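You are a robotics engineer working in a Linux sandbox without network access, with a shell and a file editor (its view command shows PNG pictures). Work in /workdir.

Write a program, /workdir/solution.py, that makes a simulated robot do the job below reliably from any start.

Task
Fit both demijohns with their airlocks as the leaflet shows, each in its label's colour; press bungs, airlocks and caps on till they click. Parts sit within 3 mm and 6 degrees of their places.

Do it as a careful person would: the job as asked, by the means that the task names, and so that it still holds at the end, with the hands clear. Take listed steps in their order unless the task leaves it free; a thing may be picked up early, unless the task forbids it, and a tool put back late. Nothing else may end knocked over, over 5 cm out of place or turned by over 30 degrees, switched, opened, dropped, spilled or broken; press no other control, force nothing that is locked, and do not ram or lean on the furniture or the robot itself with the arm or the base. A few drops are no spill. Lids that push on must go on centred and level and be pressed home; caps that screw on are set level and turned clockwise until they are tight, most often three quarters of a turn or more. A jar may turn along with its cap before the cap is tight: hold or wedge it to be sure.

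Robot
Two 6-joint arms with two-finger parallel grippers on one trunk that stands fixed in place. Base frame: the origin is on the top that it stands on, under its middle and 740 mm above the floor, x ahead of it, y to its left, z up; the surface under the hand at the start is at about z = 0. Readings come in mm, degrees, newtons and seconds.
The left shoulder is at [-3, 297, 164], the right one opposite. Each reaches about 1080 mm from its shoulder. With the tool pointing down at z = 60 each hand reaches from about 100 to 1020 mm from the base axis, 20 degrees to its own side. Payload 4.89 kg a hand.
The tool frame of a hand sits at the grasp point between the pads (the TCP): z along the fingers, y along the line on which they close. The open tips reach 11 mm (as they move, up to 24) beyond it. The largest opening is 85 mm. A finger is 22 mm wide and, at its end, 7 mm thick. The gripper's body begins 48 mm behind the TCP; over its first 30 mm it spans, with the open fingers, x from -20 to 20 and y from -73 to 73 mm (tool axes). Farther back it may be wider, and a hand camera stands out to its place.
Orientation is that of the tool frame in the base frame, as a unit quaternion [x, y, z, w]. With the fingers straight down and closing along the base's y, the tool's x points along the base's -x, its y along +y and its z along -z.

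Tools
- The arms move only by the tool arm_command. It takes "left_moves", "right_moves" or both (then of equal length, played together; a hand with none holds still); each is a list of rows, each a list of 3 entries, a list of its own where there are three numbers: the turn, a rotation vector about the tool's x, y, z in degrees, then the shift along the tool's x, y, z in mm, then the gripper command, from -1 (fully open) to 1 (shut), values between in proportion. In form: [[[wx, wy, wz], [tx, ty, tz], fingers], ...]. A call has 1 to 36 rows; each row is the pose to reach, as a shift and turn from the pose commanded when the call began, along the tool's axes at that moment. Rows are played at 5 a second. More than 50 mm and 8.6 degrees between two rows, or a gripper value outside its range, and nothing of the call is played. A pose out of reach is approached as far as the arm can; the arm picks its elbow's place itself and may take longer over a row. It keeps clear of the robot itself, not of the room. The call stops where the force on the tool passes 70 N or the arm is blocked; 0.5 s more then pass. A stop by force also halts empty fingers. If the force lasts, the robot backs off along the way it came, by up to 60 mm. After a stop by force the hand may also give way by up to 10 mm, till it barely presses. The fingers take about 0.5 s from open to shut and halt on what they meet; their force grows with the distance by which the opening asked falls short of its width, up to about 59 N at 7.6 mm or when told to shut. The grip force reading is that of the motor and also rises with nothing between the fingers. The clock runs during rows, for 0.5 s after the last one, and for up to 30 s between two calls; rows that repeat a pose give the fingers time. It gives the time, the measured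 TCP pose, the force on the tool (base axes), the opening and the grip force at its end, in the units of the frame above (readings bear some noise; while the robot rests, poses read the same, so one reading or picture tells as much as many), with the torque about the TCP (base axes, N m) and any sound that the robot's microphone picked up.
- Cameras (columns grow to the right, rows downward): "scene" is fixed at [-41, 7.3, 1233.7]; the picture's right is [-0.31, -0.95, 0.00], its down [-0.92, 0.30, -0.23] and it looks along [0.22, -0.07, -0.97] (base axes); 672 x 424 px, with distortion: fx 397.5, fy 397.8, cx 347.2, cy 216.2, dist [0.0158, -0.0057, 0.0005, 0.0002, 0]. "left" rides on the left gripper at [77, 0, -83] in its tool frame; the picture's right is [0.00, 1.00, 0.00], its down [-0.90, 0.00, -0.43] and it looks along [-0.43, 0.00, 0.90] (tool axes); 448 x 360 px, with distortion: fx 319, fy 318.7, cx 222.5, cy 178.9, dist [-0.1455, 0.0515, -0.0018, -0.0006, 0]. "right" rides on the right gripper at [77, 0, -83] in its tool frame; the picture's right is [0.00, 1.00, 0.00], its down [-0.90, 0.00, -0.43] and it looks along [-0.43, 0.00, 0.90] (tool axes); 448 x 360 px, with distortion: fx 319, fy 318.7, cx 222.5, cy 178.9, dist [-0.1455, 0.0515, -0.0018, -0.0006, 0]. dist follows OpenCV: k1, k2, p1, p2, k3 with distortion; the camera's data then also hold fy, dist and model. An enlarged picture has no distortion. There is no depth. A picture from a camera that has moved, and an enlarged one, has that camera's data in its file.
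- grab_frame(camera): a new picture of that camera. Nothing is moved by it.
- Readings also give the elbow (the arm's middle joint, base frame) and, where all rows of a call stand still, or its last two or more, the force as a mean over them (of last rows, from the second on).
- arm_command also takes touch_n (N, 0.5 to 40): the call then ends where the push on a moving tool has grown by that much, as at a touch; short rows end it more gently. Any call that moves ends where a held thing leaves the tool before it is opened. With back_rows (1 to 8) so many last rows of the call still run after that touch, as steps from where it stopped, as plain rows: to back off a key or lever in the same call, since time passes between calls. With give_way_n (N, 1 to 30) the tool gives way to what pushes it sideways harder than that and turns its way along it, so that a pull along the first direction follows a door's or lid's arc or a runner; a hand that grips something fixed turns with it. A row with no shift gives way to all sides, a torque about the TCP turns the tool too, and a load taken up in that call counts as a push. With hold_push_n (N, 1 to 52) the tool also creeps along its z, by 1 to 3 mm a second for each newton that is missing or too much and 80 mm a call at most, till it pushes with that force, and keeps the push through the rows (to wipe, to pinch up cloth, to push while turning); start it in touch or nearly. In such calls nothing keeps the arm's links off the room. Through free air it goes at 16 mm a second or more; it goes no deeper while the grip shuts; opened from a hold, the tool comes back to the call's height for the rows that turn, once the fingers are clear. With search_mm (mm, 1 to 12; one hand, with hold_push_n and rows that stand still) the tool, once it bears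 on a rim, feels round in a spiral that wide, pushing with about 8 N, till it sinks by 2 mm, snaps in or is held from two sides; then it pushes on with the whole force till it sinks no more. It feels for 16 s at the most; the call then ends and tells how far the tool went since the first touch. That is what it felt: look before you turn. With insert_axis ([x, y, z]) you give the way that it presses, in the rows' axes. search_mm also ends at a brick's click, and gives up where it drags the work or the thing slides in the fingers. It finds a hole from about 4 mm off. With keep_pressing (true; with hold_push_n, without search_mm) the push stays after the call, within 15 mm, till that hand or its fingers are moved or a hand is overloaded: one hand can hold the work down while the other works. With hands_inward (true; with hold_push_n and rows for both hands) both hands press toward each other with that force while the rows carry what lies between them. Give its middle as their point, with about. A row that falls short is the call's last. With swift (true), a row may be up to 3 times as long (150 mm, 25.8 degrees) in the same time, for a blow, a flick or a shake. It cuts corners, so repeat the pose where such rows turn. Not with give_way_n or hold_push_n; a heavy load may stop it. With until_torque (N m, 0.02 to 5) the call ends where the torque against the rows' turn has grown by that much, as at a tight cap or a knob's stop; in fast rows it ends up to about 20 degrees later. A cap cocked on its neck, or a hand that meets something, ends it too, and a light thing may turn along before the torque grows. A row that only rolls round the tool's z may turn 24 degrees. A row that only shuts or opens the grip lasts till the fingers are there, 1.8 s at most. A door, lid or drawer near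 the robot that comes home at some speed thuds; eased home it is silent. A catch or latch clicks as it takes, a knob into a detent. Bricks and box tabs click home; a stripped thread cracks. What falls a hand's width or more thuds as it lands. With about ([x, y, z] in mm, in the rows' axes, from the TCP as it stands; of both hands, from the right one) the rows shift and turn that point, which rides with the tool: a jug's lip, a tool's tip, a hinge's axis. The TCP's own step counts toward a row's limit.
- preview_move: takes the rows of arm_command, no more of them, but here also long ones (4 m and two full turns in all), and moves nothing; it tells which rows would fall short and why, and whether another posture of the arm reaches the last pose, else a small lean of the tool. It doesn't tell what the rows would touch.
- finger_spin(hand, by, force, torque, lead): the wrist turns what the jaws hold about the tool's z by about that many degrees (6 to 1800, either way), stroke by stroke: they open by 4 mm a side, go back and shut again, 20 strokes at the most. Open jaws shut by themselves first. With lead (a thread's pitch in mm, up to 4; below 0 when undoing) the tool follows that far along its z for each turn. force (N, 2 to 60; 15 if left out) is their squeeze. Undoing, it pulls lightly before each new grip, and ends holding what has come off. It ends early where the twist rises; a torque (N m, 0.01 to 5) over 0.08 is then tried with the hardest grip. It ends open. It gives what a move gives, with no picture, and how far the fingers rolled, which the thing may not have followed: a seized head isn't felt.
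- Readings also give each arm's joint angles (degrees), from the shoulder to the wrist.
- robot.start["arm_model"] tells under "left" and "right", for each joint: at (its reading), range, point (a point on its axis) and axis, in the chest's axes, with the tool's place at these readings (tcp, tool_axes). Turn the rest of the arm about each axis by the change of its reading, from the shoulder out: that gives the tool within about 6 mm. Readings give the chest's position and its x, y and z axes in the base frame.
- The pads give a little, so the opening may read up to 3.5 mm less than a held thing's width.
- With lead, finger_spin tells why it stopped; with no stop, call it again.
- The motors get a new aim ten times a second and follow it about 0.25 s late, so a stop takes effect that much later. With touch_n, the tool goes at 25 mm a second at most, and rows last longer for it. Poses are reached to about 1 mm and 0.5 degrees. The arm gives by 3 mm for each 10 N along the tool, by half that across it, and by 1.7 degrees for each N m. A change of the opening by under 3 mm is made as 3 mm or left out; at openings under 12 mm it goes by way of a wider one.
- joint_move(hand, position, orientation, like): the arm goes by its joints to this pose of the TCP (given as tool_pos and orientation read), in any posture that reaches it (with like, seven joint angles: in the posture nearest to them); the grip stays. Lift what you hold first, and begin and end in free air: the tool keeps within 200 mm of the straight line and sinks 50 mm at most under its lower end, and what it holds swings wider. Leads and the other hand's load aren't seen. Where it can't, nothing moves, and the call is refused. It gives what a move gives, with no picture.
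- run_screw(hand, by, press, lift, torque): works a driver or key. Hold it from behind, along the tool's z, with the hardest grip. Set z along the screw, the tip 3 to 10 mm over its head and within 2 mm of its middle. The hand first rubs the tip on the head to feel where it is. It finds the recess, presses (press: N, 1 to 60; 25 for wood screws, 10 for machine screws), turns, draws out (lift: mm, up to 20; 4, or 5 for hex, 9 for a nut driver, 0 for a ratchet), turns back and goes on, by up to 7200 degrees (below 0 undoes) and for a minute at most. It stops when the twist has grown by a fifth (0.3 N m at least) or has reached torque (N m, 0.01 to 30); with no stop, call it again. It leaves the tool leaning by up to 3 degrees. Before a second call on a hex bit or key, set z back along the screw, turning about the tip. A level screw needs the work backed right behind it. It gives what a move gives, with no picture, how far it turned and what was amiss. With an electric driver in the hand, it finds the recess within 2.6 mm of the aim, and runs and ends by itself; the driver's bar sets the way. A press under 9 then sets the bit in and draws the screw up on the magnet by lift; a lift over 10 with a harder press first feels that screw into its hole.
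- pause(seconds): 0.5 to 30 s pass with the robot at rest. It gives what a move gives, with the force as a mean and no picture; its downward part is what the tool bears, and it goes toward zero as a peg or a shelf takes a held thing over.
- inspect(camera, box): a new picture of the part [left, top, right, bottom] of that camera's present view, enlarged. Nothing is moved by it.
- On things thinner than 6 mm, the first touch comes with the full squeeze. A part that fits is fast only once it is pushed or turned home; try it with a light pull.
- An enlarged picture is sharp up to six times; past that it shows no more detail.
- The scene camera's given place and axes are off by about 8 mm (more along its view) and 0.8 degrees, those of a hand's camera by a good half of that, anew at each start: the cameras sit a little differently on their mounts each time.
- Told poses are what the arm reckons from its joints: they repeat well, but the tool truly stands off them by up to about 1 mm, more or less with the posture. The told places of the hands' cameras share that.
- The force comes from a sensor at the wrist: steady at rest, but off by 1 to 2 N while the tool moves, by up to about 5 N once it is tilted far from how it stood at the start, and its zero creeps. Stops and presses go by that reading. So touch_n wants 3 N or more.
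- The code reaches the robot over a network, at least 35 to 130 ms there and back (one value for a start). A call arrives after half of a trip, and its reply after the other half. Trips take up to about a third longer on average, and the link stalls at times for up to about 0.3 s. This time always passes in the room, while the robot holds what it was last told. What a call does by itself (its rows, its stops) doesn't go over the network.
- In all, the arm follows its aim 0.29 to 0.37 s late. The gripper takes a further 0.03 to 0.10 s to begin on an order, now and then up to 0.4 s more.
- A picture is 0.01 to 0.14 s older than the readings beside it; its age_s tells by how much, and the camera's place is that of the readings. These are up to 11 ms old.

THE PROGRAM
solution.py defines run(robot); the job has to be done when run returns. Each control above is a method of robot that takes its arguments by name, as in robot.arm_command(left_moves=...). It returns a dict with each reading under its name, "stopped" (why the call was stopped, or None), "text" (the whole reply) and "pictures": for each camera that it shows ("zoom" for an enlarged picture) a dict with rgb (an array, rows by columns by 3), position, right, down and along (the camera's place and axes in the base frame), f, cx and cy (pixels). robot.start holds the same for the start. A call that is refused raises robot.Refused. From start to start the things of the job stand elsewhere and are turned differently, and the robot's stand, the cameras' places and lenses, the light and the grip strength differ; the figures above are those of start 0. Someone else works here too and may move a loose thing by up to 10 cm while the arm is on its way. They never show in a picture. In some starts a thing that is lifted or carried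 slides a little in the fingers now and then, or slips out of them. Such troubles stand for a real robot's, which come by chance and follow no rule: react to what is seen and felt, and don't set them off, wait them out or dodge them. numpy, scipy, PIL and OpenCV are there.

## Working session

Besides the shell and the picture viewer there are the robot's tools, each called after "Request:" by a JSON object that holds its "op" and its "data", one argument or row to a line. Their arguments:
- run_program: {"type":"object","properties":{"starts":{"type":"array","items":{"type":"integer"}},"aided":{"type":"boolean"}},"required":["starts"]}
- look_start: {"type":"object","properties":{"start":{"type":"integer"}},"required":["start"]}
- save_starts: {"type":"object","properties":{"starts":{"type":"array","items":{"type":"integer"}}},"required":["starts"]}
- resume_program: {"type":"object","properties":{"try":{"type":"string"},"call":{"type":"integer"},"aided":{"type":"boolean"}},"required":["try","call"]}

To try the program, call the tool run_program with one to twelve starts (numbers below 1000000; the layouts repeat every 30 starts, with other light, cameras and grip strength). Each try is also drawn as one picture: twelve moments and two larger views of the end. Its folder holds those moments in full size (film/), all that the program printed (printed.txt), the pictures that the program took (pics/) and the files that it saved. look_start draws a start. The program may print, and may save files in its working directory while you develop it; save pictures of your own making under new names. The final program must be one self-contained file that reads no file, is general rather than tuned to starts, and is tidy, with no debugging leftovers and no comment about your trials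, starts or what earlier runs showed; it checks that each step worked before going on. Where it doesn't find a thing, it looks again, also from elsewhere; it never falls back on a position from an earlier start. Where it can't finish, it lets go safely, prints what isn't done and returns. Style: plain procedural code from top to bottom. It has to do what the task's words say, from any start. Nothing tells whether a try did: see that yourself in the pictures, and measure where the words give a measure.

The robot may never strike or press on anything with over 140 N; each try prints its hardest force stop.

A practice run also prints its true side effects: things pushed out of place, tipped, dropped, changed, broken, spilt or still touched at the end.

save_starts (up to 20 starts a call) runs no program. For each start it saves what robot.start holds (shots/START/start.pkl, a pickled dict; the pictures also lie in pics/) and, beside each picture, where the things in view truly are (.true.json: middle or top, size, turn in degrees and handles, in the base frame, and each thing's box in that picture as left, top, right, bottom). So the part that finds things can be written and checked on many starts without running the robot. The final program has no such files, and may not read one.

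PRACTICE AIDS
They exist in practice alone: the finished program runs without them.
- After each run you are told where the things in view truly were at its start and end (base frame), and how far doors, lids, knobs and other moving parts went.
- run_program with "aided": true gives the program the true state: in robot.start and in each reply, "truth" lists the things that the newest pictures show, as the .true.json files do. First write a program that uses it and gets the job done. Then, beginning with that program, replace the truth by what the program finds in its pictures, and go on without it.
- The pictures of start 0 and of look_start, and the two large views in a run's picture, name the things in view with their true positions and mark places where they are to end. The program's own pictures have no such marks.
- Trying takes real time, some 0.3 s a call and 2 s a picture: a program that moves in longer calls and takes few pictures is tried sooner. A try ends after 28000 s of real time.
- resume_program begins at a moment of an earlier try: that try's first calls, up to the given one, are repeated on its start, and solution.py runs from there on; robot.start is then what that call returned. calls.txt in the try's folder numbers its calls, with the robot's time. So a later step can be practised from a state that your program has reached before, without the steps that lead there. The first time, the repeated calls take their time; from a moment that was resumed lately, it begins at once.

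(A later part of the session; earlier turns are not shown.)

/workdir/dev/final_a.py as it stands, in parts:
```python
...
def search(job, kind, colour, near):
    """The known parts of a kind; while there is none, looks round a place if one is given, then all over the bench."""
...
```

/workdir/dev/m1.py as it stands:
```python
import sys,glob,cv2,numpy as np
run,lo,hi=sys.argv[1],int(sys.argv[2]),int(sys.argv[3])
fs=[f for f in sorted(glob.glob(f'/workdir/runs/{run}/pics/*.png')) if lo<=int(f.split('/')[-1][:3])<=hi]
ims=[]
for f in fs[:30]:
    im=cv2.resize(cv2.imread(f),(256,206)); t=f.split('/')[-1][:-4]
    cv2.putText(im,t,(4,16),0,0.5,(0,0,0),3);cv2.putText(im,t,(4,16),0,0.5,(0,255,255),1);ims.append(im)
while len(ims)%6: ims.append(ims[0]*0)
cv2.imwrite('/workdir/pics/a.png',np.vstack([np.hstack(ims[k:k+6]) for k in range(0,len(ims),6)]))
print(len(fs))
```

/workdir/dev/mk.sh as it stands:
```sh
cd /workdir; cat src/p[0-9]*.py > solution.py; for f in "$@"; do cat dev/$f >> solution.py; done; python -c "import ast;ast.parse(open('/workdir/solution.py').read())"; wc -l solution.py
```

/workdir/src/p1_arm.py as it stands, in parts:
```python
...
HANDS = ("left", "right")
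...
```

Request:
{"op": "run_program", "data": {
  "starts": [3018,3019,3020,3021,3022,3023]
}}

```text
start 3018: the program ran to its end; ended at 575 s after 250 calls; force stops 0; side effects: none; picture: runs/053_start3018/film.png
truly, at the start (base frame, mm): bubble cup middle [332.0, 425.0, 18.0], turned -29.0 degrees; bubble cup middle [429.0, 345.0, 18.0], turned 40.0 degrees; red bung middle [93.0, -53.0, 15.0], turned 126.0 degrees; red airlock middle [214.0, 14.0, 18.0], turned 119.0 degrees; red airlock cap middle [436.0, -359.0, 6.0], turned 123.0 degrees; green bung middle [421.0, 190.0, 15.0], turned -100.0 degrees; green airlock middle [182.0, -338.0, 18.0], turned 60.0 degrees; green airlock cap middle [511.0, -472.0, 6.0], turned -153.0 degrees; airlock leaflet middle [578.0, 307.0, 133.0], turned -89.0 degrees; bung block middle [310.0, 190.0, 10.0], turned -90.0 degrees; airlock block middle [310.0, -330.0, 14.0], turned -90.0 degrees
truly, at the end (base frame, mm): bubble cup middle [319.0, -155.0, 241.0], turned -120.0 degrees; bubble cup middle [319.0, 15.0, 241.0], turned -1.0 degrees; red bung middle [320.0, 15.0, 197.0], turned 93.0 degrees; red airlock middle [320.0, 15.0, 229.0], turned -135.0 degrees; red airlock cap middle [320.0, 15.0, 266.0], turned 137.0 degrees; green bung middle [320.0, -155.0, 197.0], turned -128.0 degrees; green airlock middle [320.0, -155.0, 229.0], turned 174.0 degrees; green airlock cap middle [320.0, -155.0, 266.0], turned -105.0 degrees; airlock leaflet middle [578.0, 307.0, 133.0], turned -89.0 degrees
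Both demijohns are fitted.

start 3019: the program ran to its end; ended at 612 s after 255 calls; force stops 0; side effects: none; picture: runs/053_start3019/film.png
truly, at the start (base frame, mm): bubble cup middle [180.0, 334.0, 18.0], turned 162.0 degrees; bubble cup middle [398.0, 401.0, 18.0], turned -148.0 degrees; red bung middle [214.0, 176.0, 15.0], turned -164.0 degrees; red airlock middle [223.0, -138.0, 18.0], turned -157.0 degrees; red airlock cap middle [317.0, -367.0, 6.0], turned 109.0 degrees; green bung middle [311.0, 415.0, 15.0], turned 123.0 degrees; green airlock middle [197.0, -290.0, 18.0], turned 179.0 degrees; green airlock cap middle [479.0, -213.0, 6.0], turned 118.0 degrees; airlock leaflet middle [581.0, 366.0, 133.0], turned -90.0 degrees
truly, at the end (base frame, mm): bubble cup middle [320.0, 115.0, 241.0], turned -14.0 degrees; bubble cup middle [319.0, -55.0, 241.0], turned 152.0 degrees; red bung middle [320.0, 115.0, 197.0], turned -160.0 degrees; red airlock middle [320.0, 115.0, 229.0], turned -108.0 degrees; red airlock cap middle [320.0, 115.0, 266.0], turned -180.0 degrees; green bung middle [320.0, -55.0, 197.0], turned 92.0 degrees; green airlock middle [320.0, -55.0, 229.0], turned -59.0 degrees; green airlock cap middle [320.0, -55.0, 266.0], turned 116.0 degrees; airlock leaflet middle [581.0, 366.0, 133.0], turned -90.0 degrees
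Both demijohns are fitted.

start 3020: the program ran to its end; ended at 965 s after 393 calls; force stops 1, the hardest at 74 N; side effects: none; picture: runs/053_start3020/film.png
truly, at the start (base frame, mm): bubble cup middle [416.0, 240.0, 18.0], turned -1.0 degrees; red bung middle [139.0, 228.0, 15.0], turned 154.0 degrees; red airlock middle [91.0, -261.0, 18.0], turned 83.0 degrees; red airlock cap middle [366.0, 110.0, 6.0], turned 126.0 degrees; green bung middle [313.0, 513.0, 15.0], turned -126.0 degrees; green airlock middle [278.0, -357.0, 18.0], turned -35.0 degrees; green airlock cap middle [461.0, -52.0, 6.0], turned -58.0 degrees; airlock leaflet middle [573.0, 410.0, 133.0], turned -85.0 degrees
truly, at the end (base frame, mm): bubble cup middle [270.0, -4.0, 241.0], turned -117.0 degrees; bubble cup middle [272.0, 169.0, 241.0], turned -16.0 degrees; red bung middle [270.0, 165.0, 197.0], turned 121.0 degrees; red airlock middle [270.0, 165.0, 229.0], turned -126.0 degrees; red airlock cap middle [278.0, 189.0, 268.0], turned -93.0 degrees; green bung middle [270.0, -5.0, 197.0], turned 133.0 degrees; green airlock middle [270.0, -5.0, 229.0], turned -124.0 degrees; green airlock cap middle [270.0, -5.0, 266.0], turned -26.0 degrees; airlock leaflet middle [573.0, 410.0, 133.0], turned -85.0 degrees
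Not done: cap on the red demijohn

start 3021: the program ran to its end; ended at 636 s after 273 calls; force stops 0; side effects: none; picture: runs/053_start3021/film.png
truly, at the start (base frame, mm): bubble cup middle [243.0, 496.0, 18.0], turned 1.0 degrees; red bung middle [377.0, 315.0, 15.0], turned -34.0 degrees; red airlock middle [446.0, 76.0, 18.0], turned 110.0 degrees; red airlock cap middle [443.0, -19.0, 6.0], turned 94.0 degrees; green bung middle [349.0, 464.0, 15.0], turned -37.0 degrees; green airlock middle [204.0, -334.0, 18.0], turned -120.0 degrees; green airlock cap middle [145.0, 28.0, 6.0], turned -176.0 degrees
truly, at the end (base frame, mm): bubble cup middle [270.0, 164.0, 241.0], turned 75.0 degrees; bubble cup middle [269.0, -4.0, 241.0], turned 7.0 degrees; red bung middle [270.0, 165.0, 197.0], turned -64.0 degrees; red airlock middle [270.0, 165.0, 229.0], turned 11.0 degrees; red airlock cap middle [270.0, 165.0, 266.0], turned 107.0 degrees; green bung middle [270.0, -5.0, 197.0], turned -121.0 degrees; green airlock middle [270.0, -5.0, 229.0], turned -36.0 degrees; green airlock cap middle [270.0, -5.0, 266.0], turned 174.0 degrees; airlock leaflet middle [604.0, 416.0, 133.0], turned -81.0 degrees
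Both demijohns are fitted.

start 3022: the program ran to its end; ended at 566 s after 251 calls; force stops 0; side effects: none; picture: runs/053_start3022/film.png
truly, at the start (base frame, mm): bubble cup middle [191.0, -6.0, 18.0], turned -34.0 degrees; bubble cup middle [212.0, 373.0, 18.0], turned -137.0 degrees; red bung middle [444.0, 135.0, 15.0], turned -52.0 degrees; red airlock middle [505.0, -280.0, 18.0], turned -53.0 degrees; red airlock cap middle [295.0, -494.0, 6.0], turned -67.0 degrees; green bung middle [192.0, 64.0, 15.0], turned 39.0 degrees; green airlock middle [442.0, -197.0, 39.0], turned -34.0 degrees; green airlock cap middle [223.0, -113.0, 6.0], turned -5.0 degrees; airlock leaflet middle [629.0, 292.0, 133.0], turned -84.0 degrees
truly, at the end (base frame, mm): bubble cup middle [320.0, 16.0, 241.0], turned -19.0 degrees; bubble cup middle [321.0, -155.0, 241.0], turned -2.0 degrees; red bung middle [320.0, 15.0, 197.0], turned -49.0 degrees; red airlock middle [320.0, 15.0, 229.0], turned -139.0 degrees; red airlock cap middle [320.0, 15.0, 266.0], turned -74.0 degrees; green bung middle [320.0, -155.0, 197.0], turned 1.0 degrees; green airlock middle [320.0, -155.0, 229.0], turned -40.0 degrees; green airlock cap middle [320.0, -155.0, 266.0], turned -7.0 degrees
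Both demijohns are fitted.

start 3023: the program ran to its end; ended at 773 s after 321 calls; force stops 0; side effects: none; picture: runs/053_start3023/film.png
truly, at the start (base frame, mm): bubble cup middle [359.0, 209.0, 18.0], turned -41.0 degrees; bubble cup middle [363.0, 156.0, 18.0], turned 30.0 degrees; red bung middle [366.0, 399.0, 15.0], turned -121.0 degrees; red airlock middle [331.0, -339.0, 18.0], turned 119.0 degrees; red airlock cap middle [1.0, -193.0, 6.0], turned -18.0 degrees; green bung middle [50.0, 199.0, 15.0], turned -64.0 degrees; green airlock middle [138.0, 29.0, 18.0], turned 58.0 degrees; green airlock cap middle [233.0, -376.0, 6.0], turned -107.0 degrees; airlock leaflet middle [516.0, 352.0, 133.0], turned -91.0 degrees
truly, at the end (base frame, mm): bubble cup middle [270.0, 115.0, 241.0], turned -61.0 degrees; bubble cup middle [270.0, -54.0, 241.0], turned 60.0 degrees; red bung middle [270.0, 115.0, 197.0], turned -168.0 degrees; red airlock middle [270.0, 115.0, 229.0], turned 96.0 degrees; red airlock cap middle [270.0, 115.0, 266.0], turned -173.0 degrees; green bung middle [270.0, -55.0, 197.0], turned -30.0 degrees; green airlock middle [270.0, -55.0, 229.0], turned 66.0 degrees; green airlock cap middle [270.0, -55.0, 266.0], turned 100.0 degrees; airlock leaflet middle [516.0, 352.0, 133.0], turned -91.0 degrees
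Both demijohns are fitted.
```

```bash
cd /workdir; python3 - <<'E'
L=[l.split() for l in open('/workdir/runs/053_start3020/calls.txt')]
t=0;o=[]
for l in L:
    d=float(l[1])-t;t=float(l[1])
    o.append(f"|{l[0]}i" if l[3]!='arm_command' else f"{d:.1f}")
print(' '.join(o[205:]))
E
ls runs/053_start3020/pics | grep png | tail -62 | tr '\n' ' ' | sed 's/_zoom.png//g'; python3 dev/m1.py 053_start3020 280 420
```

```text
|206i 5.4 |208i 1.5 2.7 7.2 1.1 2.5 3.6 1.5 2.1 4.5 |218i 3.6 3.1 2.2 2.3 1.7 2.9 |225i 5.5 7.6 |228i 5.5 |230i 1.5 |232i 2.7 |234i 3.6 |236i 1.1 2.4 3.1 5.0 1.5 1.9 1.9 2.7 1.6 1.9 2.0 1.8 1.9 2.6 1.7 8.0 2.5 |254i 4.0 |256i 3.9 |258i 6.4 |260i 3.9 |262i 3.3 2.5 |265i 3.9 |267i 3.9 |269i 6.3 |271i 3.9 |273i 6.2 |275i 3.8 |277i 5.4 |279i 4.6 |281i 7.7 4.3 |284i 8.7 3.5 |287i 10.0 |289i 5.4 |291i 7.3 |293i 3.7 |295i 3.9 |297i 5.9 |299i 2.3 |301i 3.4 2.5 |304i 3.6 |306i 4.4 |308i 6.0 |310i 4.1 |312i 5.2 3.1 |315i 5.8 |317i 8.3 |319i 3.5 |321i 4.5 |323i 4.8 |325i 5.1 |327i 4.7 2.6 |330i 4.8 |332i 2.8 |334i 5.8 |336i 2.3 |338i 5.9 |340i 3.9 |342i 9.4 2.5 |345i 4.3 |347i 3.1 |349i 6.9 |351i 4.8 |353i 4.7 5.7 |356i 3.9 |358i 2.5 |360i 5.3 |362i 3.3 |364i 7.2 |366i 7.9 |368i 6.2 |370i 5.5 |372i 1.5 |374i 2.7 |376i 3.6 |378i 1.1 2.5 2.9 8.3 1.5 1.9 1.5 2.8 2.0 1.9 1.9 1.9 1.7 4.5 4.3
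270 272 275 294_left.png 296_left.png 298_left.png 300_left.png 302_left.png 306_right.png 308_right.png 310_right.png 312_right.png 314_right.png 316 318 321 323 326 329 332 334 336_left.png 338_left.png 340_left.png 342_left.png 344_left.png 347_right.png 350_right.png 352_right.png 354_right.png 356_right.png 359 361 363_left.png 366_left.png 368_left.png 370_left.png 372_left.png 375_right.png 377_right.png 379_right.png 381_right.png 383_right.png 386 388 391_left.png 393_left.png 395_left.png 397_left.png 399_left.png 403_right.png 405_right.png 407_right.png 409_right.png 411_right.png 413 415 417 419 421 424 426 56
```

View /workdir/pics/a.png

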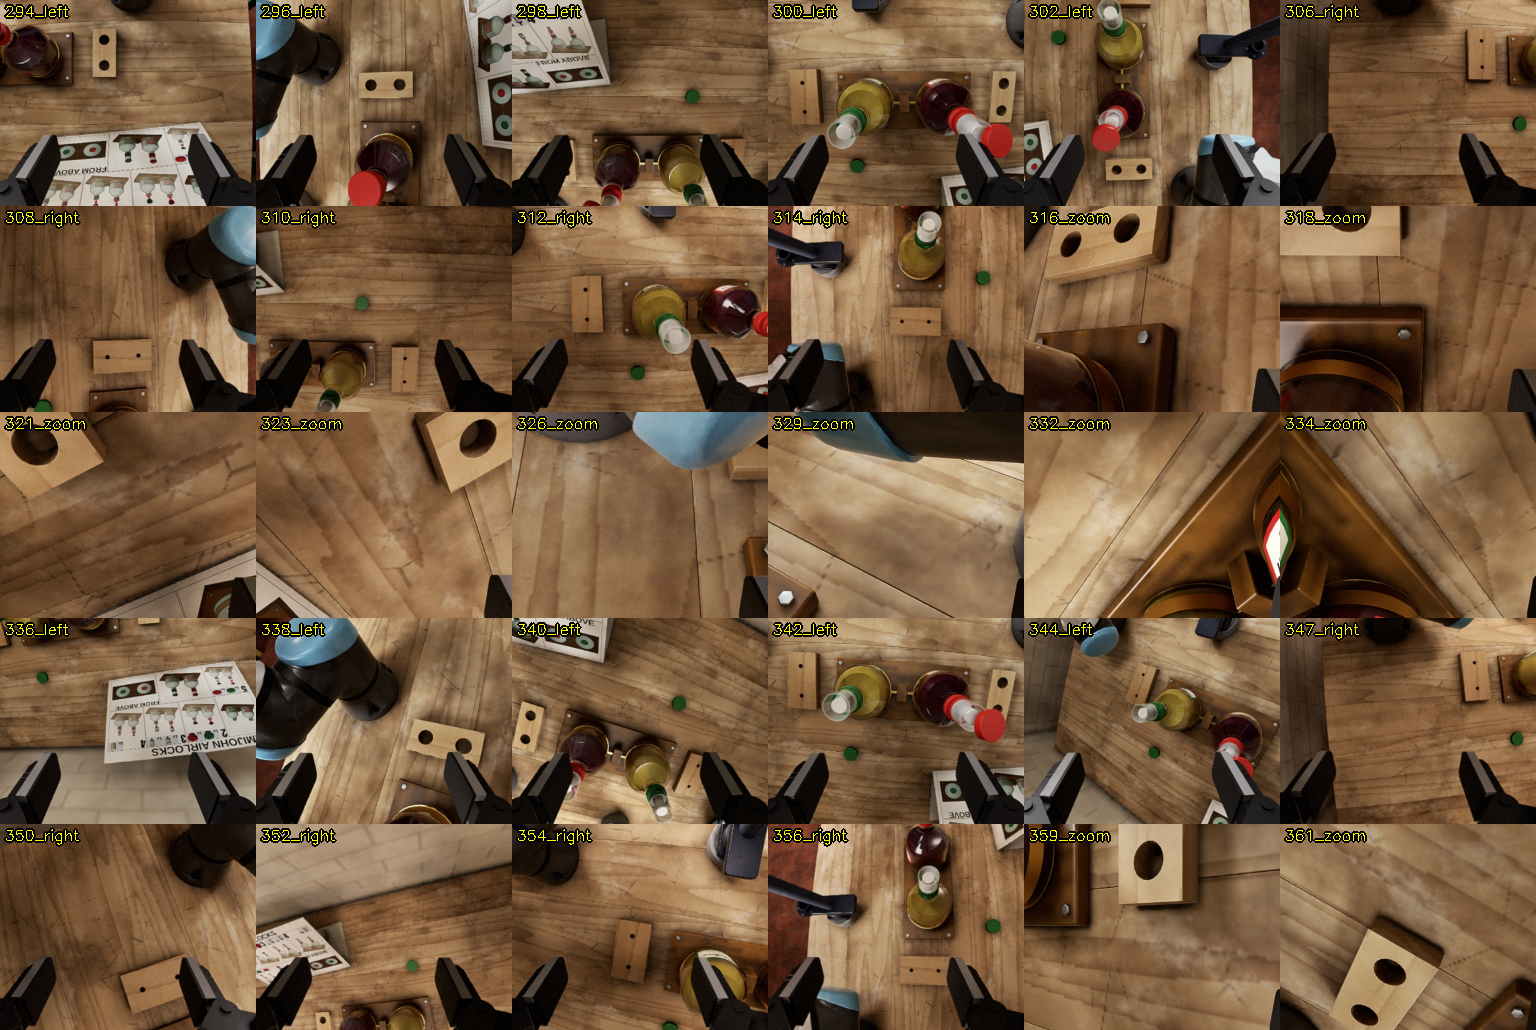

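```bash
cd /workdir; python3 dev/m1.py 053_start3020 240 279; cat src/p1_arm.py src/p2_room.py src/p3_move.py > solution.py; cat >> solution.py <<'E'

def run(robot):
    r=robot.start
    for h in HANDS: print(r[h+"_tool_pos"], r[h+"_orientation"], r[h+"_grip_width"], r[h+"_contact_force"], r[h+"_wrist_torque"])
    print(r["stopped"])
    for h in HANDS: print([(t["name"],t["centre"],t["tilt"]) for t in robot.grab_frame(camera=h).get("truth",[]) if "red" in t["name"] or "cup" in t["name"]])
E
```

```text
10
```

Request:
{"op": "resume_program", "data": {
  "try": "053_start3020",
  "call": 240,
  "aided": true
}}

```text
start 3020: the program ran to its end; ended at 575 s after 2 calls; force stops 0; side effects: sr red lid is still touched; picture: runs/054_start3020/film.png
truly, at the start (base frame, mm): bubble cup middle [416.0, 240.0, 18.0], turned -1.0 degrees; red bung middle [139.0, 228.0, 15.0], turned 154.0 degrees; red airlock middle [91.0, -261.0, 18.0], turned 83.0 degrees; red airlock cap middle [366.0, 110.0, 6.0], turned 126.0 degrees; green bung middle [313.0, 513.0, 15.0], turned -126.0 degrees; green airlock middle [278.0, -357.0, 18.0], turned -35.0 degrees; green airlock cap middle [461.0, -52.0, 6.0], turned -58.0 degrees; airlock leaflet middle [573.0, 410.0, 133.0], turned -85.0 degrees
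truly, at the end (base frame, mm): bubble cup middle [270.0, -4.0, 241.0], turned -117.0 degrees; bubble cup middle [270.0, 165.0, 241.0], turned -16.0 degrees; red bung middle [270.0, 165.0, 197.0], turned 121.0 degrees; red airlock middle [270.0, 165.0, 229.0], turned -124.0 degrees; red airlock cap middle [273.0, 165.0, 270.0], turned 103.0 degrees; green bung middle [270.0, -5.0, 197.0], turned 133.0 degrees; green airlock middle [270.0, -5.0, 229.0], turned -124.0 degrees; green airlock cap middle [461.0, -52.0, 6.0], turned -58.0 degrees; bung block middle [260.0, 340.0, 10.0], turned -90.0 degrees; airlock leaflet middle [573.0, 410.0, 133.0], turned -85.0 degrees; airlock block middle [260.0, -180.0, 14.0], turned -90.0 degrees
[391.0, 487.4, 448.6] [-0.302, 0.953, 0.0, -0.002] 85.3 [0.3, -0.7, -0.5] [0.11, 0.0, 0.0]
[278.9, 162.9, 290.8] [0.983, -0.126, -0.135, -0.019] 41.5 [0.1, 0.6, 0.1] [0.0, 0.02, 0.0]
stopped in row 3 (right hand): it sank and bears again, or is held from two sides; the commanded pose is now the measured one
[('bubble cup', [270.0, 165.0, 241.0], 0), ('red bung', [270.0, 165.0, 197.0], 0), ('red airlock', [270.0, 165.0, 229.0], 0), ('red airlock cap', [273.0, 165.0, 270.0], 14)]
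[('bubble cup', [270.0, 165.0, 241.0], 0), ('red bung', [270.0, 165.0, 197.0], 0), ('red airlock', [270.0, 165.0, 229.0], 0), ('red airlock cap', [273.0, 165.0, 270.0], 14)]
```

View /workdir/pics/a.png

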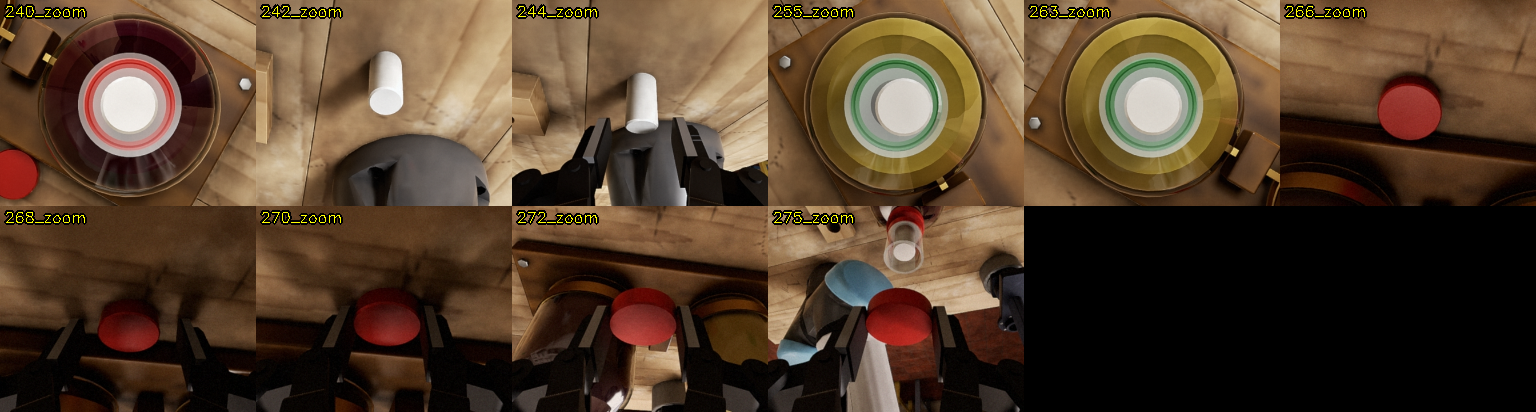

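```bash
cd /workdir; python3 - <<'E'
import glob,re,numpy as np
rows={'cap':[],'bung':[],'airlock':[]}
for f in sorted(glob.glob('/workdir/runs/0[234][0-9]_start*/log.txt')):
    L=open(f).read().splitlines(); kind=None; lows=[]; srch=None
    for l in L:
        if 'fit >' in l: kind=l.split()[-1]
        if 'choose_plan' in l: lows=[]; srch=None
        m=re.search(r'lower above ([-\d.]+) w ([\d.]+).*#(\d+)',l)
        if m: lows.append((float(m[1]),float(m[2]),int(m[3])))
        m=re.search(r'SEARCH \[\s*([-\d.]+)\s+([-\d.]+)\s+([-\d.]+)',l)
        if m and lows: lows[-1]=(lows[-1][0]+float(m[3]),)+lows[-1][1:]
        m=re.search(r'press_home (\S+) #(\d+)',l)
        if m and kind in rows:
            w={'cap':20,'bung':14,'airlock':28}[kind]
            pr=[x for x in lows if abs(x[1]-w)<2.5]; held=[x for x in lows if x[1]>w+4]
            if pr: rows[kind].append((f.split('/')[-2],round(held[-1][0],1) if held else None,pr[0][0],len(pr),int(m[2])-pr[0][2],m[1][:4]))
for k,r in rows.items():
    a=np.array([x[2] for x in r]); print(k,len(r),np.percentile(a,[5,50,90,97]))
    for x in r:
        if x[2]>2.4 or x[5]=='None': print('   ',x)
h=np.array([x[1] for x in rows['cap'] if x[1] is not None]); print(np.histogram(h,[-3,0,1,2,3,4,5,5.6,20]))
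E
grep -h -B2 CAPLOOK runs/03[678]*/log.txt | grep -E "circles|CAPLOOK" | sed -E 's/ +/ /g' | cut -c9-75 | head -24
```

```text
cap 204 [0.1 0.9 1.4 1.7]
    ('026_start12', 287.6, 20.2, 2, 5, '20.1')
    ('027_start22', None, -4.2, 1, 1, 'None')
    ('027_start25', None, -4.2, 1, 1, 'None')
    ('036_start146', None, -3.8, 1, 1, 'None')
    ('036_start93', None, -4.2, 1, 1, 'None')
    ('036_start94', None, -4.0, 1, 1, 'None')
    ('036_start96', None, 3.4, 2, 19, '-1.6')
    ('036_start97', None, -4.0, 1, 1, 'None')
    ('038_start106', None, -3.6, 1, 1, 'None')
bung 251 [-3.7   0.9   1.5  20.65]
    ('026_start4', None, -4.5, 1, 1, 'None')
    ('028_start21', None, -3.7, 1, 1, 'None')
    ('028_start27', None, -4.4, 1, 1, 'None')
    ('028_start28', None, -4.1, 1, 1, 'None')
    ('036_start101', None, -3.8, 1, 1, 'None')
    ('036_start97', None, -3.3, 1, 1, 'None')
    ('036_start99', None, -4.0, 1, 1, 'None')
    ('037_start146', None, -4.1, 1, 1, 'None')
    ('037_start146', None, -3.9, 1, 1, 'None')
    ('038_start103', None, -3.9, 1, 1, 'None')
    ('038_start104', None, -3.9, 1, 1, 'None')
    ('038_start104', None, -3.7, 1, 1, 'None')
    ('038_start104', 7.4, 20.1, 2, 4, '20.5')
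    ('038_start104', None, 21.4, 2, 4, '21.5')
    ('038_start104', None, 23.0, 2, 4, '22.7')
    ('038_start104', None, 19.6, 2, 17, '12.3')
    ('038_start104', None, -4.1, 1, 1, 'None')
    ('038_start106', None, -4.2, 1, 1, 'None')
    ('038_start107', None, 21.3, 2, 4, '21.0')
    ('038_start107', 25.3, 21.2, 2, 4, '21.3')
    ('038_start107', None, 20.7, 2, 4, '21.2')
    ('038_start107', None, 21.0, 2, 4, '21.3')
    ('038_start107', None, 21.0, 2, 4, '21.1')
    ('038_start107', None, 20.9, 2, 4, '20.7')
    ('038_start107', None, 20.5, 2, 4, '20.6')
    ('038_start107', None, 20.6, 2, 4, '20.8')
    ('038_start107', None, -3.9, 1, 1, 'None')
airlock 218 [0.2 0.9 1.3 1.5]
    ('025_start8', -1.7, -3.2, 1, 1, 'None')
    ('027_start24', None, -3.8, 1, 1, 'None')
    ('028_start24', None, -4.3, 1, 1, 'None')
    ('028_start27', None, 21.5, 2, 4, '21.5')
(array([  2,  31, 109,  12,   7,   6,  22,   0]), array([-3. ,  0. ,  1. ,  2. ,  3. ,  4. ,  5. ,  5.6, 20. ]))
 circles_centre [ 318.1 -156. 275. ] d [-1.3 -1.5 0. ] plain 0.18 r
 cap_offset CAPLOOK [-1.3 -1.5 0. ] #308 cpu 0.3
 circles_centre [323.3 -55.8 275. ] d [ 4.2 -0.5 0. ] plain 0.06 r1
 cap_offset CAPLOOK None #319 cpu 0.3
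 circles_centre [ 321.2 -155.2 275. ] d [0.6 0.5 0. ] plain 0.24 r1
 cap_offset CAPLOOK [0.6 0.5 0. ] #285 cpu 0.3
 circles_centre [ 320.6 -154.5 275. ] d [-0.1 0.1 0. ] plain 0.31 r
 cap_offset CAPLOOK [-0.1 0.1 0. ] #347 cpu 0.3
 circles_centre [324.3 117.2 275. ] d [4.2 2.2 0. ] plain 0.09 r19.
 cap_offset CAPLOOK None #405 cpu 0.2
 circles_centre [320.3 -54. 275. ] d [0.7 0.1 0. ] plain 0.34 r19.8
 cap_offset CAPLOOK [0.7 0.1 0. ] #492 cpu 0.2
 circles_centre [313.4 14.8 275. ] d [-7.5 0.9 0. ] plain 0.08 r19.
 cap_offset CAPLOOK None #414 cpu 0.2
 circles_centre [276.9 62.8 275. ] d [ 7.3 -3.8 0. ] plain 0.08 r19
 cap_offset CAPLOOK None #345 cpu 0.2
 circles_centre [ 274.2 -104.7 275. ] d [ 5.2 -0.3 0. ] plain 0.08 
 cap_offset CAPLOOK None #435 cpu 0.2
 circles_centre [ 224.1 -106.3 275. ] d [ 3.2 -1. 0. ] plain 0.12 r
 cap_offset CAPLOOK [ 3.2 -1. 0. ] #350 cpu 0.2
 circles_centre [ 223.7 -106.1 275. ] d [ 2.8 -0.8 0. ] plain 0.11 
 cap_offset CAPLOOK [ 2.8 -0.8 0. ] #359 cpu 0.2
 circles_centre [323.4 21. 275. ] d [2.7 6.5 0. ] plain 0.08 r19.8 
 cap_offset CAPLOOK None #296 cpu 0.2
```

```bash
cd /workdir && sh dev/mk.sh && md5sum solution.py dev/final_a.py && wc -l solution.py src/*.py && cat src/p9_job.py
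```

```text
1911 solution.py
a80aaab9901d3c59c596abce66432f2e  solution.py
a80aaab9901d3c59c596abce66432f2e  dev/final_a.py
  1911 solution.py
   156 src/p1_arm.py
   142 src/p2_room.py
   124 src/p3_move.py
   136 src/p4_camera.py
   228 src/p5_parts.py
   156 src/p6_bench.py
   299 src/p7_search.py
   264 src/p8_grasp.py
   406 src/p9_job.py
  3822 total


# ---------------------------------------------------------------- handling the parts
# A hold is a plan that has been carried out as far as the grasp: its grip is kept up to date from then on.

PRESS_OPENING = {"bung": 14, "airlock": 28, "cap": 20}
SEATED_WITHIN = {"bung": 8, "airlock": 6, "cup": 3, "cap": 5.5}


def holding(job, hold):
    return hold["rule"]["squeeze"] + 1.2 < job["reading"][hold["hand"] + "_grip_width"] < hold["rule"]["width"] + 2.5


def squared(grip):
    """A grip as the shutting fingers leave it: the part midway between them, its axis across or along theirs."""
    if abs(grip[1, 2]) > 0.7:
        return make_pose(turn([90, 0, 0]), grip[:3, 3] * [1, 0, 1])
    return make_pose(turn([0, np.degrees(np.arctan2(grip[0, 2], grip[2, 2])), 0]), grip[:3, 3] * [1, 0, 1])


def still_there(job, hand, part):
    """Looks at a part from where the hand is and brings its pose up to date; False if it has moved."""
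    kind, colour, place = part["kind"], part["colour"], part["pose"][:3, 3]
    picture = zoom_on(job, hand, place, 130)
    if (place[2] > 100 or blocked_share(picture["pose"][:3, 3], place, standing_solids(job), []) > 0.35
            or match([picture], kind, colour, part["pose"])[1][0] < 100):
        return True
    seen = False
    if kind != "cup":
        pose = refine([picture], kind, colour, part["pose"], np.eye(3)[:2], UP, 0.3)
        seen = explained([picture], kind, colour, pose) > 0.25
    if not seen:
        share, pose = fit_edges([picture], kind, part["pose"], 3 * np.eye(3)[:2], 4 * UP)
        seen = share > (0.25 if kind == "cup" else 0.4)
    distance, angle = apart(pose, part["pose"])
    if not seen or distance > 5 or angle > 7:
        return False
    part["pose"] = pose
    return True


def seen_in_hand(picture, part, grip):
    """Where near a grip the part shows between the fingers, and whether that is plainly not at that grip.

    Glare can wash its colour out, so its edges have to agree."""
    kind, colour, tool = part["kind"], part["colour"], picture["tool"]
    slides, pivot, expected = tool[:3, [0, 2]].T, tool[:3, 1], tool @ grip
    steps = level_grid([-15, -15], [16, 16], 1.5, 0).reshape(-1, 3)
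    guesses = [best_shift([picture], kind, colour, make_pose(turn(angle * pivot) @ expected[:3, :3], expected[:3, 3]),
                          steps[:, :2] @ slides, 4 * np.linalg.norm(steps, axis=1) + 1.5 * abs(angle))
               for angle in range(-36, 37, 9)]
    pose = refine([picture], kind, colour, max(guesses, key=lambda guess: guess[0])[1], slides, pivot, 0.3)
    moved = explained([picture], kind, colour, pose) - explained([picture], kind, colour, expected) > 0.13
    if moved:
        new, old = (fit_edges([picture], kind, place, 1.5 * slides, 3 * pivot)[0] for place in (pose, expected))
        moved = new > old - 0.05
    return np.linalg.inv(tool) @ pose, moved


def has_slid(job, hold):
    """Compares the held part with how it looked when it was grasped; True, with the grip put right, if it has slid.

    The white cup shows too faintly for that: a slide of it is felt at its seat."""
    if hold["rule"]["kind"] == "cup":
        return False
    picture = zoom_on(job, hold["hand"], (tool_pose(job, hold["hand"]) @ hold["grip"])[:3, 3], 120)
    looks, moved = seen_in_hand(picture, hold["part"], hold.get("looks", hold["grip"]))
    slid = moved and "looks" in hold
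    if slid:
        hold["grip"] = squared(looks @ np.linalg.inv(hold["looks"]) @ hold["grip"])
    if slid or "looks" not in hold:
        hold["looks"] = looks
    return slid


def move_to(job, hand, tool, opening, other_joints=PARKED):
    """Takes the empty hand to a pose by a clear way, with its fingers at this opening."""
    job["opening"][hand] = opening
    if not reach(job, hand, joints_for(hand, tool)[0], other_joints):
        return False
    if abs(job["reading"][hand + "_grip_width"] - opening) > 2:
        set_fingers(job, hand, opening)
    return True


def follow(job, hand, path, **options):
    """Moves the hand straight from pose to pose; True if it got to the last one."""
    corners = [tool_pose(job, hand)] + list(path)
    poses = [pose for a, b in zip(corners, corners[1:]) for pose in straight(a, b, 15)]
    return play(job, hand, poses + poses[-1:], **options) and apart(tool_pose(job, hand), path[-1])[0] < 3


def back_off(job, hand, tool):
    """Draws the hand back from a pose on the bench, along the way that it came."""
    for _ in range(3):
        path = [pose for pose in bench_path(tool)[:0:-1] if pose[2, 3] > tool_pose(job, hand)[2, 3] + 3]
        if follow(job, hand, path + bench_path(tool)[:1]) or not lost_hold(job):
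            return


def pick_up(job, part, plan):
    """Takes a part as planned and lifts it; the hold, or None."""
    hand, hold = plan["hand"], None
    on_part = np.linalg.inv(part["pose"]) @ plan["tool"]
    job["parts"].append(part)
    if not move_to(job, hand, bench_path(plan["tool"])[0], plan["opening"], plan["other_joints"]):
        job["failed"].append(plan)
        return None
    forget(job, part)
    if not still_there(job, hand, part):
        return None
    tool = part["pose"] @ on_part
    arrived = follow(job, hand, bench_path(tool)[1:], touch_n=6)
    there = still_there(job, hand, part)
    if there and arrived:
        set_fingers(job, hand, plan["rule"]["squeeze"])
        if holding(job, plan):
            hold = dict(plan, part=part, grip=squared(np.linalg.inv(tool_pose(job, hand)) @ part["pose"]))
            has_slid(job, hold)
        else:
            set_fingers(job, hand, plan["opening"])
    if there and hold is None:
        job["failed"].append(plan)
    back_off(job, hand, tool)
    return hold if hold is not None and holding(job, hold) else None


def push_clear(job, part):
    """Slides a part that is hemmed in along the bench with the shut fingertips; about where it then is, or None."""
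    plan = plan_push(job, part)
    if plan is None:
        return None
    hand, other_joints, tool, stroke = plan
    job["parts"].append(part)
    over = move_to(job, hand, bench_path(tool)[0], 0, other_joints)
    forget(job, part)
    if not over:
        return None
    end = tool
    if follow(job, hand, bench_path(tool)[1:], touch_n=6):
        glide(job, hand, shifted(tool, stroke), step=5, touch_n=8)
        end = tool_pose(job, hand)
    back_off(job, hand, end)
    return part["pose"][:3, 3] + end[:3, 3] - tool[:3, 3]


def carry(job, hold, goal_options, path_to):
    """Takes a held part to the start of the path to one of its goals; the tool pose of that goal, or None."""
    hand = hold["hand"]
    has_slid(job, hold)
    for _ in range(4):
        options = goal_options(hold)
        if not options:
            break
        starts = joints_for(hand, [path_to(tool)[0] for _, tool in options])
        order = np.argsort([cost for cost, _ in options] + joint_cost(starts, joints_now(job, hand)) / 25)
        for k in order[:4]:
            arrived = travel(job, hand, starts[k], load_of(hold))
            if arrived or not holding(job, hold):
                break
        if not (arrived and holding(job, hold)):
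            break
        if not has_slid(job, hold):
            return options[k][1]
    return None


def lower(job, hand, tool, gently, beyond):
    """Lowers the hand till it touches, at most a little beyond a pose; how far above that pose it halted."""
    if glide(job, hand, shifted(tool, gently * UP), touch_n=8):
        glide(job, hand, shifted(tool, -beyond * UP), step=3, touch_n=4)
    return tool_pose(job, hand)[2, 3] - tool[2, 3]


def rise(job, hand, height):
    goal = shifted(tool_pose(job, hand), height * UP)
    for _ in range(3):
        if glide(job, hand, goal, step=15) or not lost_hold(job):
            return


def put_down(job, hold):
    """Lays a held part down at an open place on the bench, and lets go."""
    hand = hold["hand"]
    for _ in range(3):
        tool = carry(job, hold, lambda hold: spare_options(job, hold) or upright_options(job, hold), bench_path)
        if tool is not None or not holding(job, hold):
            break
        rise(job, hand, 40)
    if not holding(job, hold):
        return
    if tool is None:
        tool = shifted(tool_pose(job, hand), -(tool_pose(job, hand) @ hold["grip"])[2, 3] * UP)
    else:
        follow(job, hand, bench_path(tool)[1:-2], touch_n=8)
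    lower(job, hand, tool, 20, 8)
    tool = tool_pose(job, hand)
    set_fingers(job, hand, hold["rule"]["width"] + 12)
    back_off(job, hand, tool)


def set_on_seat(job, hold, seat):
    """Sets a held part onto its seat and lets go; True if it was felt to go on, else it stays in the hand."""
    hand, kind = hold["hand"], hold["rule"]["kind"]
    for _ in range(1 if kind == "cup" else 3):
        tool = carry(job, hold, partial(seat_options, job, seat=seat), seat_path)
        if tool is None:
            break
        glide(job, hand, seat_path(tool)[0])
        above = lower(job, hand, tool, 36, 4)
        if above > SEATED_WITHIN[kind] and kind != "cup" and holding(job, hold):
            play(job, hand, [tool_pose(job, hand)] * 3, hold_push_n=9, search_mm=5, insert_axis=(-tool[2, :3]).tolist())
            above = tool_pose(job, hand)[2, 3] - tool[2, 3]
        seated = above < SEATED_WITHIN[kind] and holding(job, hold)
        if seated or not holding(job, hold):
            set_fingers(job, hand, hold["rule"]["width"] + 12)
        rise(job, hand, 75 - above)
        if not holding(job, hold):
            return seated
    return False


def come_over(job, hand, place, opening, headings):
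    """Brings the fingertips, pointing down, over a place; the tool pose at which they would reach it, or None."""
    tools = [make_pose(turn([0, 0, heading]) @ FINGERS_DOWN, place + tip_reach(opening) * UP) for heading in headings]
    costs = path_costs(job, hand, [seat_path(shifted(tool, 10 * UP)) for tool in tools], opening, None, PARKED, 4)
    costs += joint_cost(joints_for(hand, tools), joints_now(job, hand)) / 25
    for k in np.argsort(costs)[:3]:
        if np.isfinite(costs[k]) and move_to(job, hand, shifted(tools[k], 60 * UP), opening):
            return tools[k]
    return None


def press_home(job, hand, kind, seat):
    """Presses a part down with the fingertips, harder by degrees, till it clicks.

    Gives how far it then stands above its seat, or None if it isn't there."""
    above = None
    for _ in range(2):
        tool = come_over(job, hand, apply(seat, HULLS[kind][-1][2] * UP), PRESS_OPENING[kind], range(0, 360, 15))
        if tool is None:
            break
        above = lower(job, hand, tool, 16, 4)
        for force in (10, 18, 26, 34, 42, 50):
            if (job["clicked"] and above < 2.5) or not -3 < above < 20:
                break
            play(job, hand, [tool_pose(job, hand)] * 6, hold_push_n=force)
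            above = tool_pose(job, hand)[2, 3] - tool[2, 3]
        rise(job, hand, 50)
        if above < -3:
            return None
        if job["clicked"] and above < 2.5:
            break
    return above


def cup_offset(job, hand, neck):
    """From straight above: the neck's place as the airlock's rim shows it, and how far the cup's top stands off it.

    The latter is None if the cup doesn't show, or if the dark mouth of the tube that it has to cover does."""
    rim = neck + AIRLOCK_RIM * UP
    picture = look_down(job, rim, [hand])
    if picture is None:
        return neck, None
    rim, _ = circles_centre(picture, rim, 15, 19)
    top, plainness = circles_centre(picture, rim + (CUP_TOP - AIRLOCK_RIM) * UP, 9.3, 11.2)
    middle = project(picture, rim - 12 * UP + np.vstack([RIM * radius for radius in (0.5, 1.2, 2, 3, 4, 5)]))
    dark, light = np.percentile(sample(cv2.GaussianBlur(picture["rgb"].mean(2), (0, 0), 1.5) + 8, middle), [15, 85])
    if plainness < 0.1 or dark < 0.7 * light:
        return neck, None
    return rim - AIRLOCK_RIM * UP, (top - rim) * [1, 1, 0]


def cap_offset(job, hand, neck):
    """How far a cap on the airlock stands off its middle, from straight above; None if the cup shows instead."""
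    top = neck + (SEATS["cap"] + 9) * UP
    picture = look_down(job, top, [hand])
    if picture is None or circles_centre(picture, neck + CUP_TOP * UP, 9.3, 11.2)[1] > 0.1:
        return None
    return circles_centre(picture, top, 19.8, 22.3, within=16)[0] - top


def centre_cup(job, hand, colour):
    """Feels with the shut fingertips that the cup is down in the airlock, and slides it to the middle.

    Gives 0 if it is inside, how far it stands above its seat if it is stuck, or None if it isn't there."""
    neck, run_up = job["measured"][colour, hand], 0.5
    for attempt in range(9):
        seen_neck, offset = cup_offset(job, hand, neck)
        neck = (neck + seen_neck) / 2
        aside = 0 if offset is None else np.linalg.norm(offset)
        sliding = aside > 1.9
        if attempt == 8 or (attempt and not sliding):
            break
        stroke = -unit(offset) * min(aside, 4) if sliding else np.zeros(3)
        headings = heading_of(stroke) + np.array([0, 180, 20, -20, 160, 200]) if sliding else range(0, 360, 15)
        tool = come_over(job, hand, neck + CUP_TOP * UP - run_up * stroke, 0, headings)
        if tool is None:
            break
        glide(job, hand, shifted(tool, 5 * UP), touch_n=5)
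        above = tool_pose(job, hand)[2, 3] - tool[2, 3]
        if above > 8:
            run_up = max(run_up - 0.3, -0.1)
        elif sliding:
            glide(job, hand, shifted(tool, -3 * UP), step=1.2, touch_n=3)
            start = tool_pose(job, hand)
            goal = shifted(start, stroke)
            play(job, hand, [start] * 2 + straight(start, goal, 1) + [goal] * 2, hold_push_n=5)
        rise(job, hand, 50)
        if above > 13:
            return above
    if aside > 3:
        job["amiss"].append(f"centring the cup on the {colour} demijohn")
    return None if offset is None else 0.0


# ---------------------------------------------------------------- the job

def finish(job, hand, part, colour, seated):
    """Brings a part that was left at its seat home; True if it is home.

    One that stands proud of its seat or beside it is listed as loose again, to be taken off."""
    kind, neck = part["kind"], job["measured"][colour, hand]
    if kind == "cap" and not seated:
        offset = cap_offset(job, hand, neck)
        if offset is None:
            return False
        if np.linalg.norm(offset) > 3:
            job["parts"].append(dict(part, pose=shifted(seat_pose(neck, kind), offset + 5 * UP)))
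            return False
    job["fitted"][colour].append(kind)
    above = centre_cup(job, hand, colour) if kind == "cup" else press_home(job, hand, kind, seat_pose(neck, kind))
    if above is not None and above < 2.5:
        return True
    job["fitted"][colour].pop()
    if above is not None:
        job["parts"].append(dict(part, pose=shifted(seat_pose(neck, kind), above * UP)))
    return False


def fit(job, kind, colour):
    """Fits one part to the demijohn of this colour; False if that couldn't be done."""
    last_seen, pushes = None, 0
    for _ in range(14):
        seat = seat_pose(job["necks"][colour], kind)
        part = min(search(job, kind, colour, last_seen), key=lambda part: apart(part["pose"], seat)[0], default=None)
        if part is None:
            return False
        forget(job, part)
        last_seen = part["pose"][:3, 3]
        plan = choose_plan(job, part, seat)
        if (plan is None or plan["cost"] > HEMMED_IN) and last_seen[2] < 60 and pushes < 4:
            pushes += 1
            pushed_to = push_clear(job, part)
            if pushed_to is not None:
                last_seen = pushed_to
                continue
        if plan is None:
            job["barren"].append({"place": last_seen, "colour": part["colour"] or "white"})
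            continue
        hand = plan["hand"]
        neck = measure_neck(job, colour, hand)
        if neck is None:
            return False
        hold, seated = pick_up(job, part, plan), False
        if hold is not None:
            job["clicked"] = False
            seated = plan["direct"] and set_on_seat(job, hold, seat_pose(neck, kind))
            if holding(job, hold):
                put_down(job, hold)
            last_seen = (tool_pose(job, hand) @ hold["grip"])[:3, 3]
        if np.linalg.norm((last_seen - neck)[:2]) < 50 and finish(job, hand, part, colour, seated):
            return True
    return False


def park(job):
    for hand in HANDS + HANDS[:1]:
        job["opening"][hand] = 85
        travel(job, hand, PARKED)


def new_job(robot):
    """All that the program knows and keeps track of."""
    job = {"robot": robot, "reading": robot.start, "clicked": False, "rng": np.random.default_rng(0),
           "opening": dict.fromkeys(HANDS, 85), "fix": dict.fromkeys(HANDS, np.eye(4)), "wood": dict.fromkeys(HANDS),
           "wall": NEAREST_BACK_WALL, "tall": [UNSEEN], "low": [], "parts": [], "spots": [], "barren": [],
           "necks": {}, "measured": {}, "failed": [], "trail": {hand: [PARKED] for hand in HANDS},
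           "fitted": {colour: [] for colour in COLOURS}, "amiss": []}
    job["lens"] = {hand: as_picture(job, hand, robot.start["pictures"][hand]) for hand in HANDS}
    job["mount"] = {hand: np.linalg.inv(tool_pose(job, hand)) @ job["lens"][hand]["told"] for hand in HANDS}
    return job


def run(robot):
    job = new_job(robot)
    park(job)
    if learn_bench(job) and read_labels(job):
        examine_spots(job, [named(kind, colour) for kind in STEPS for colour in COLOURS], 14)
        for step, colour in itertools.product(range(len(STEPS)), COLOURS):
            if len(job["fitted"][colour]) == step:
                fit(job, STEPS[step], colour)
    park(job)
    undone = [f"{kind} on the {colour} demijohn" for kind in STEPS for colour in COLOURS
              if kind not in job["fitted"][colour]] + job["amiss"]
    print("Not done: " + ", ".join(undone) if undone else "Both demijohns are fitted.")
```

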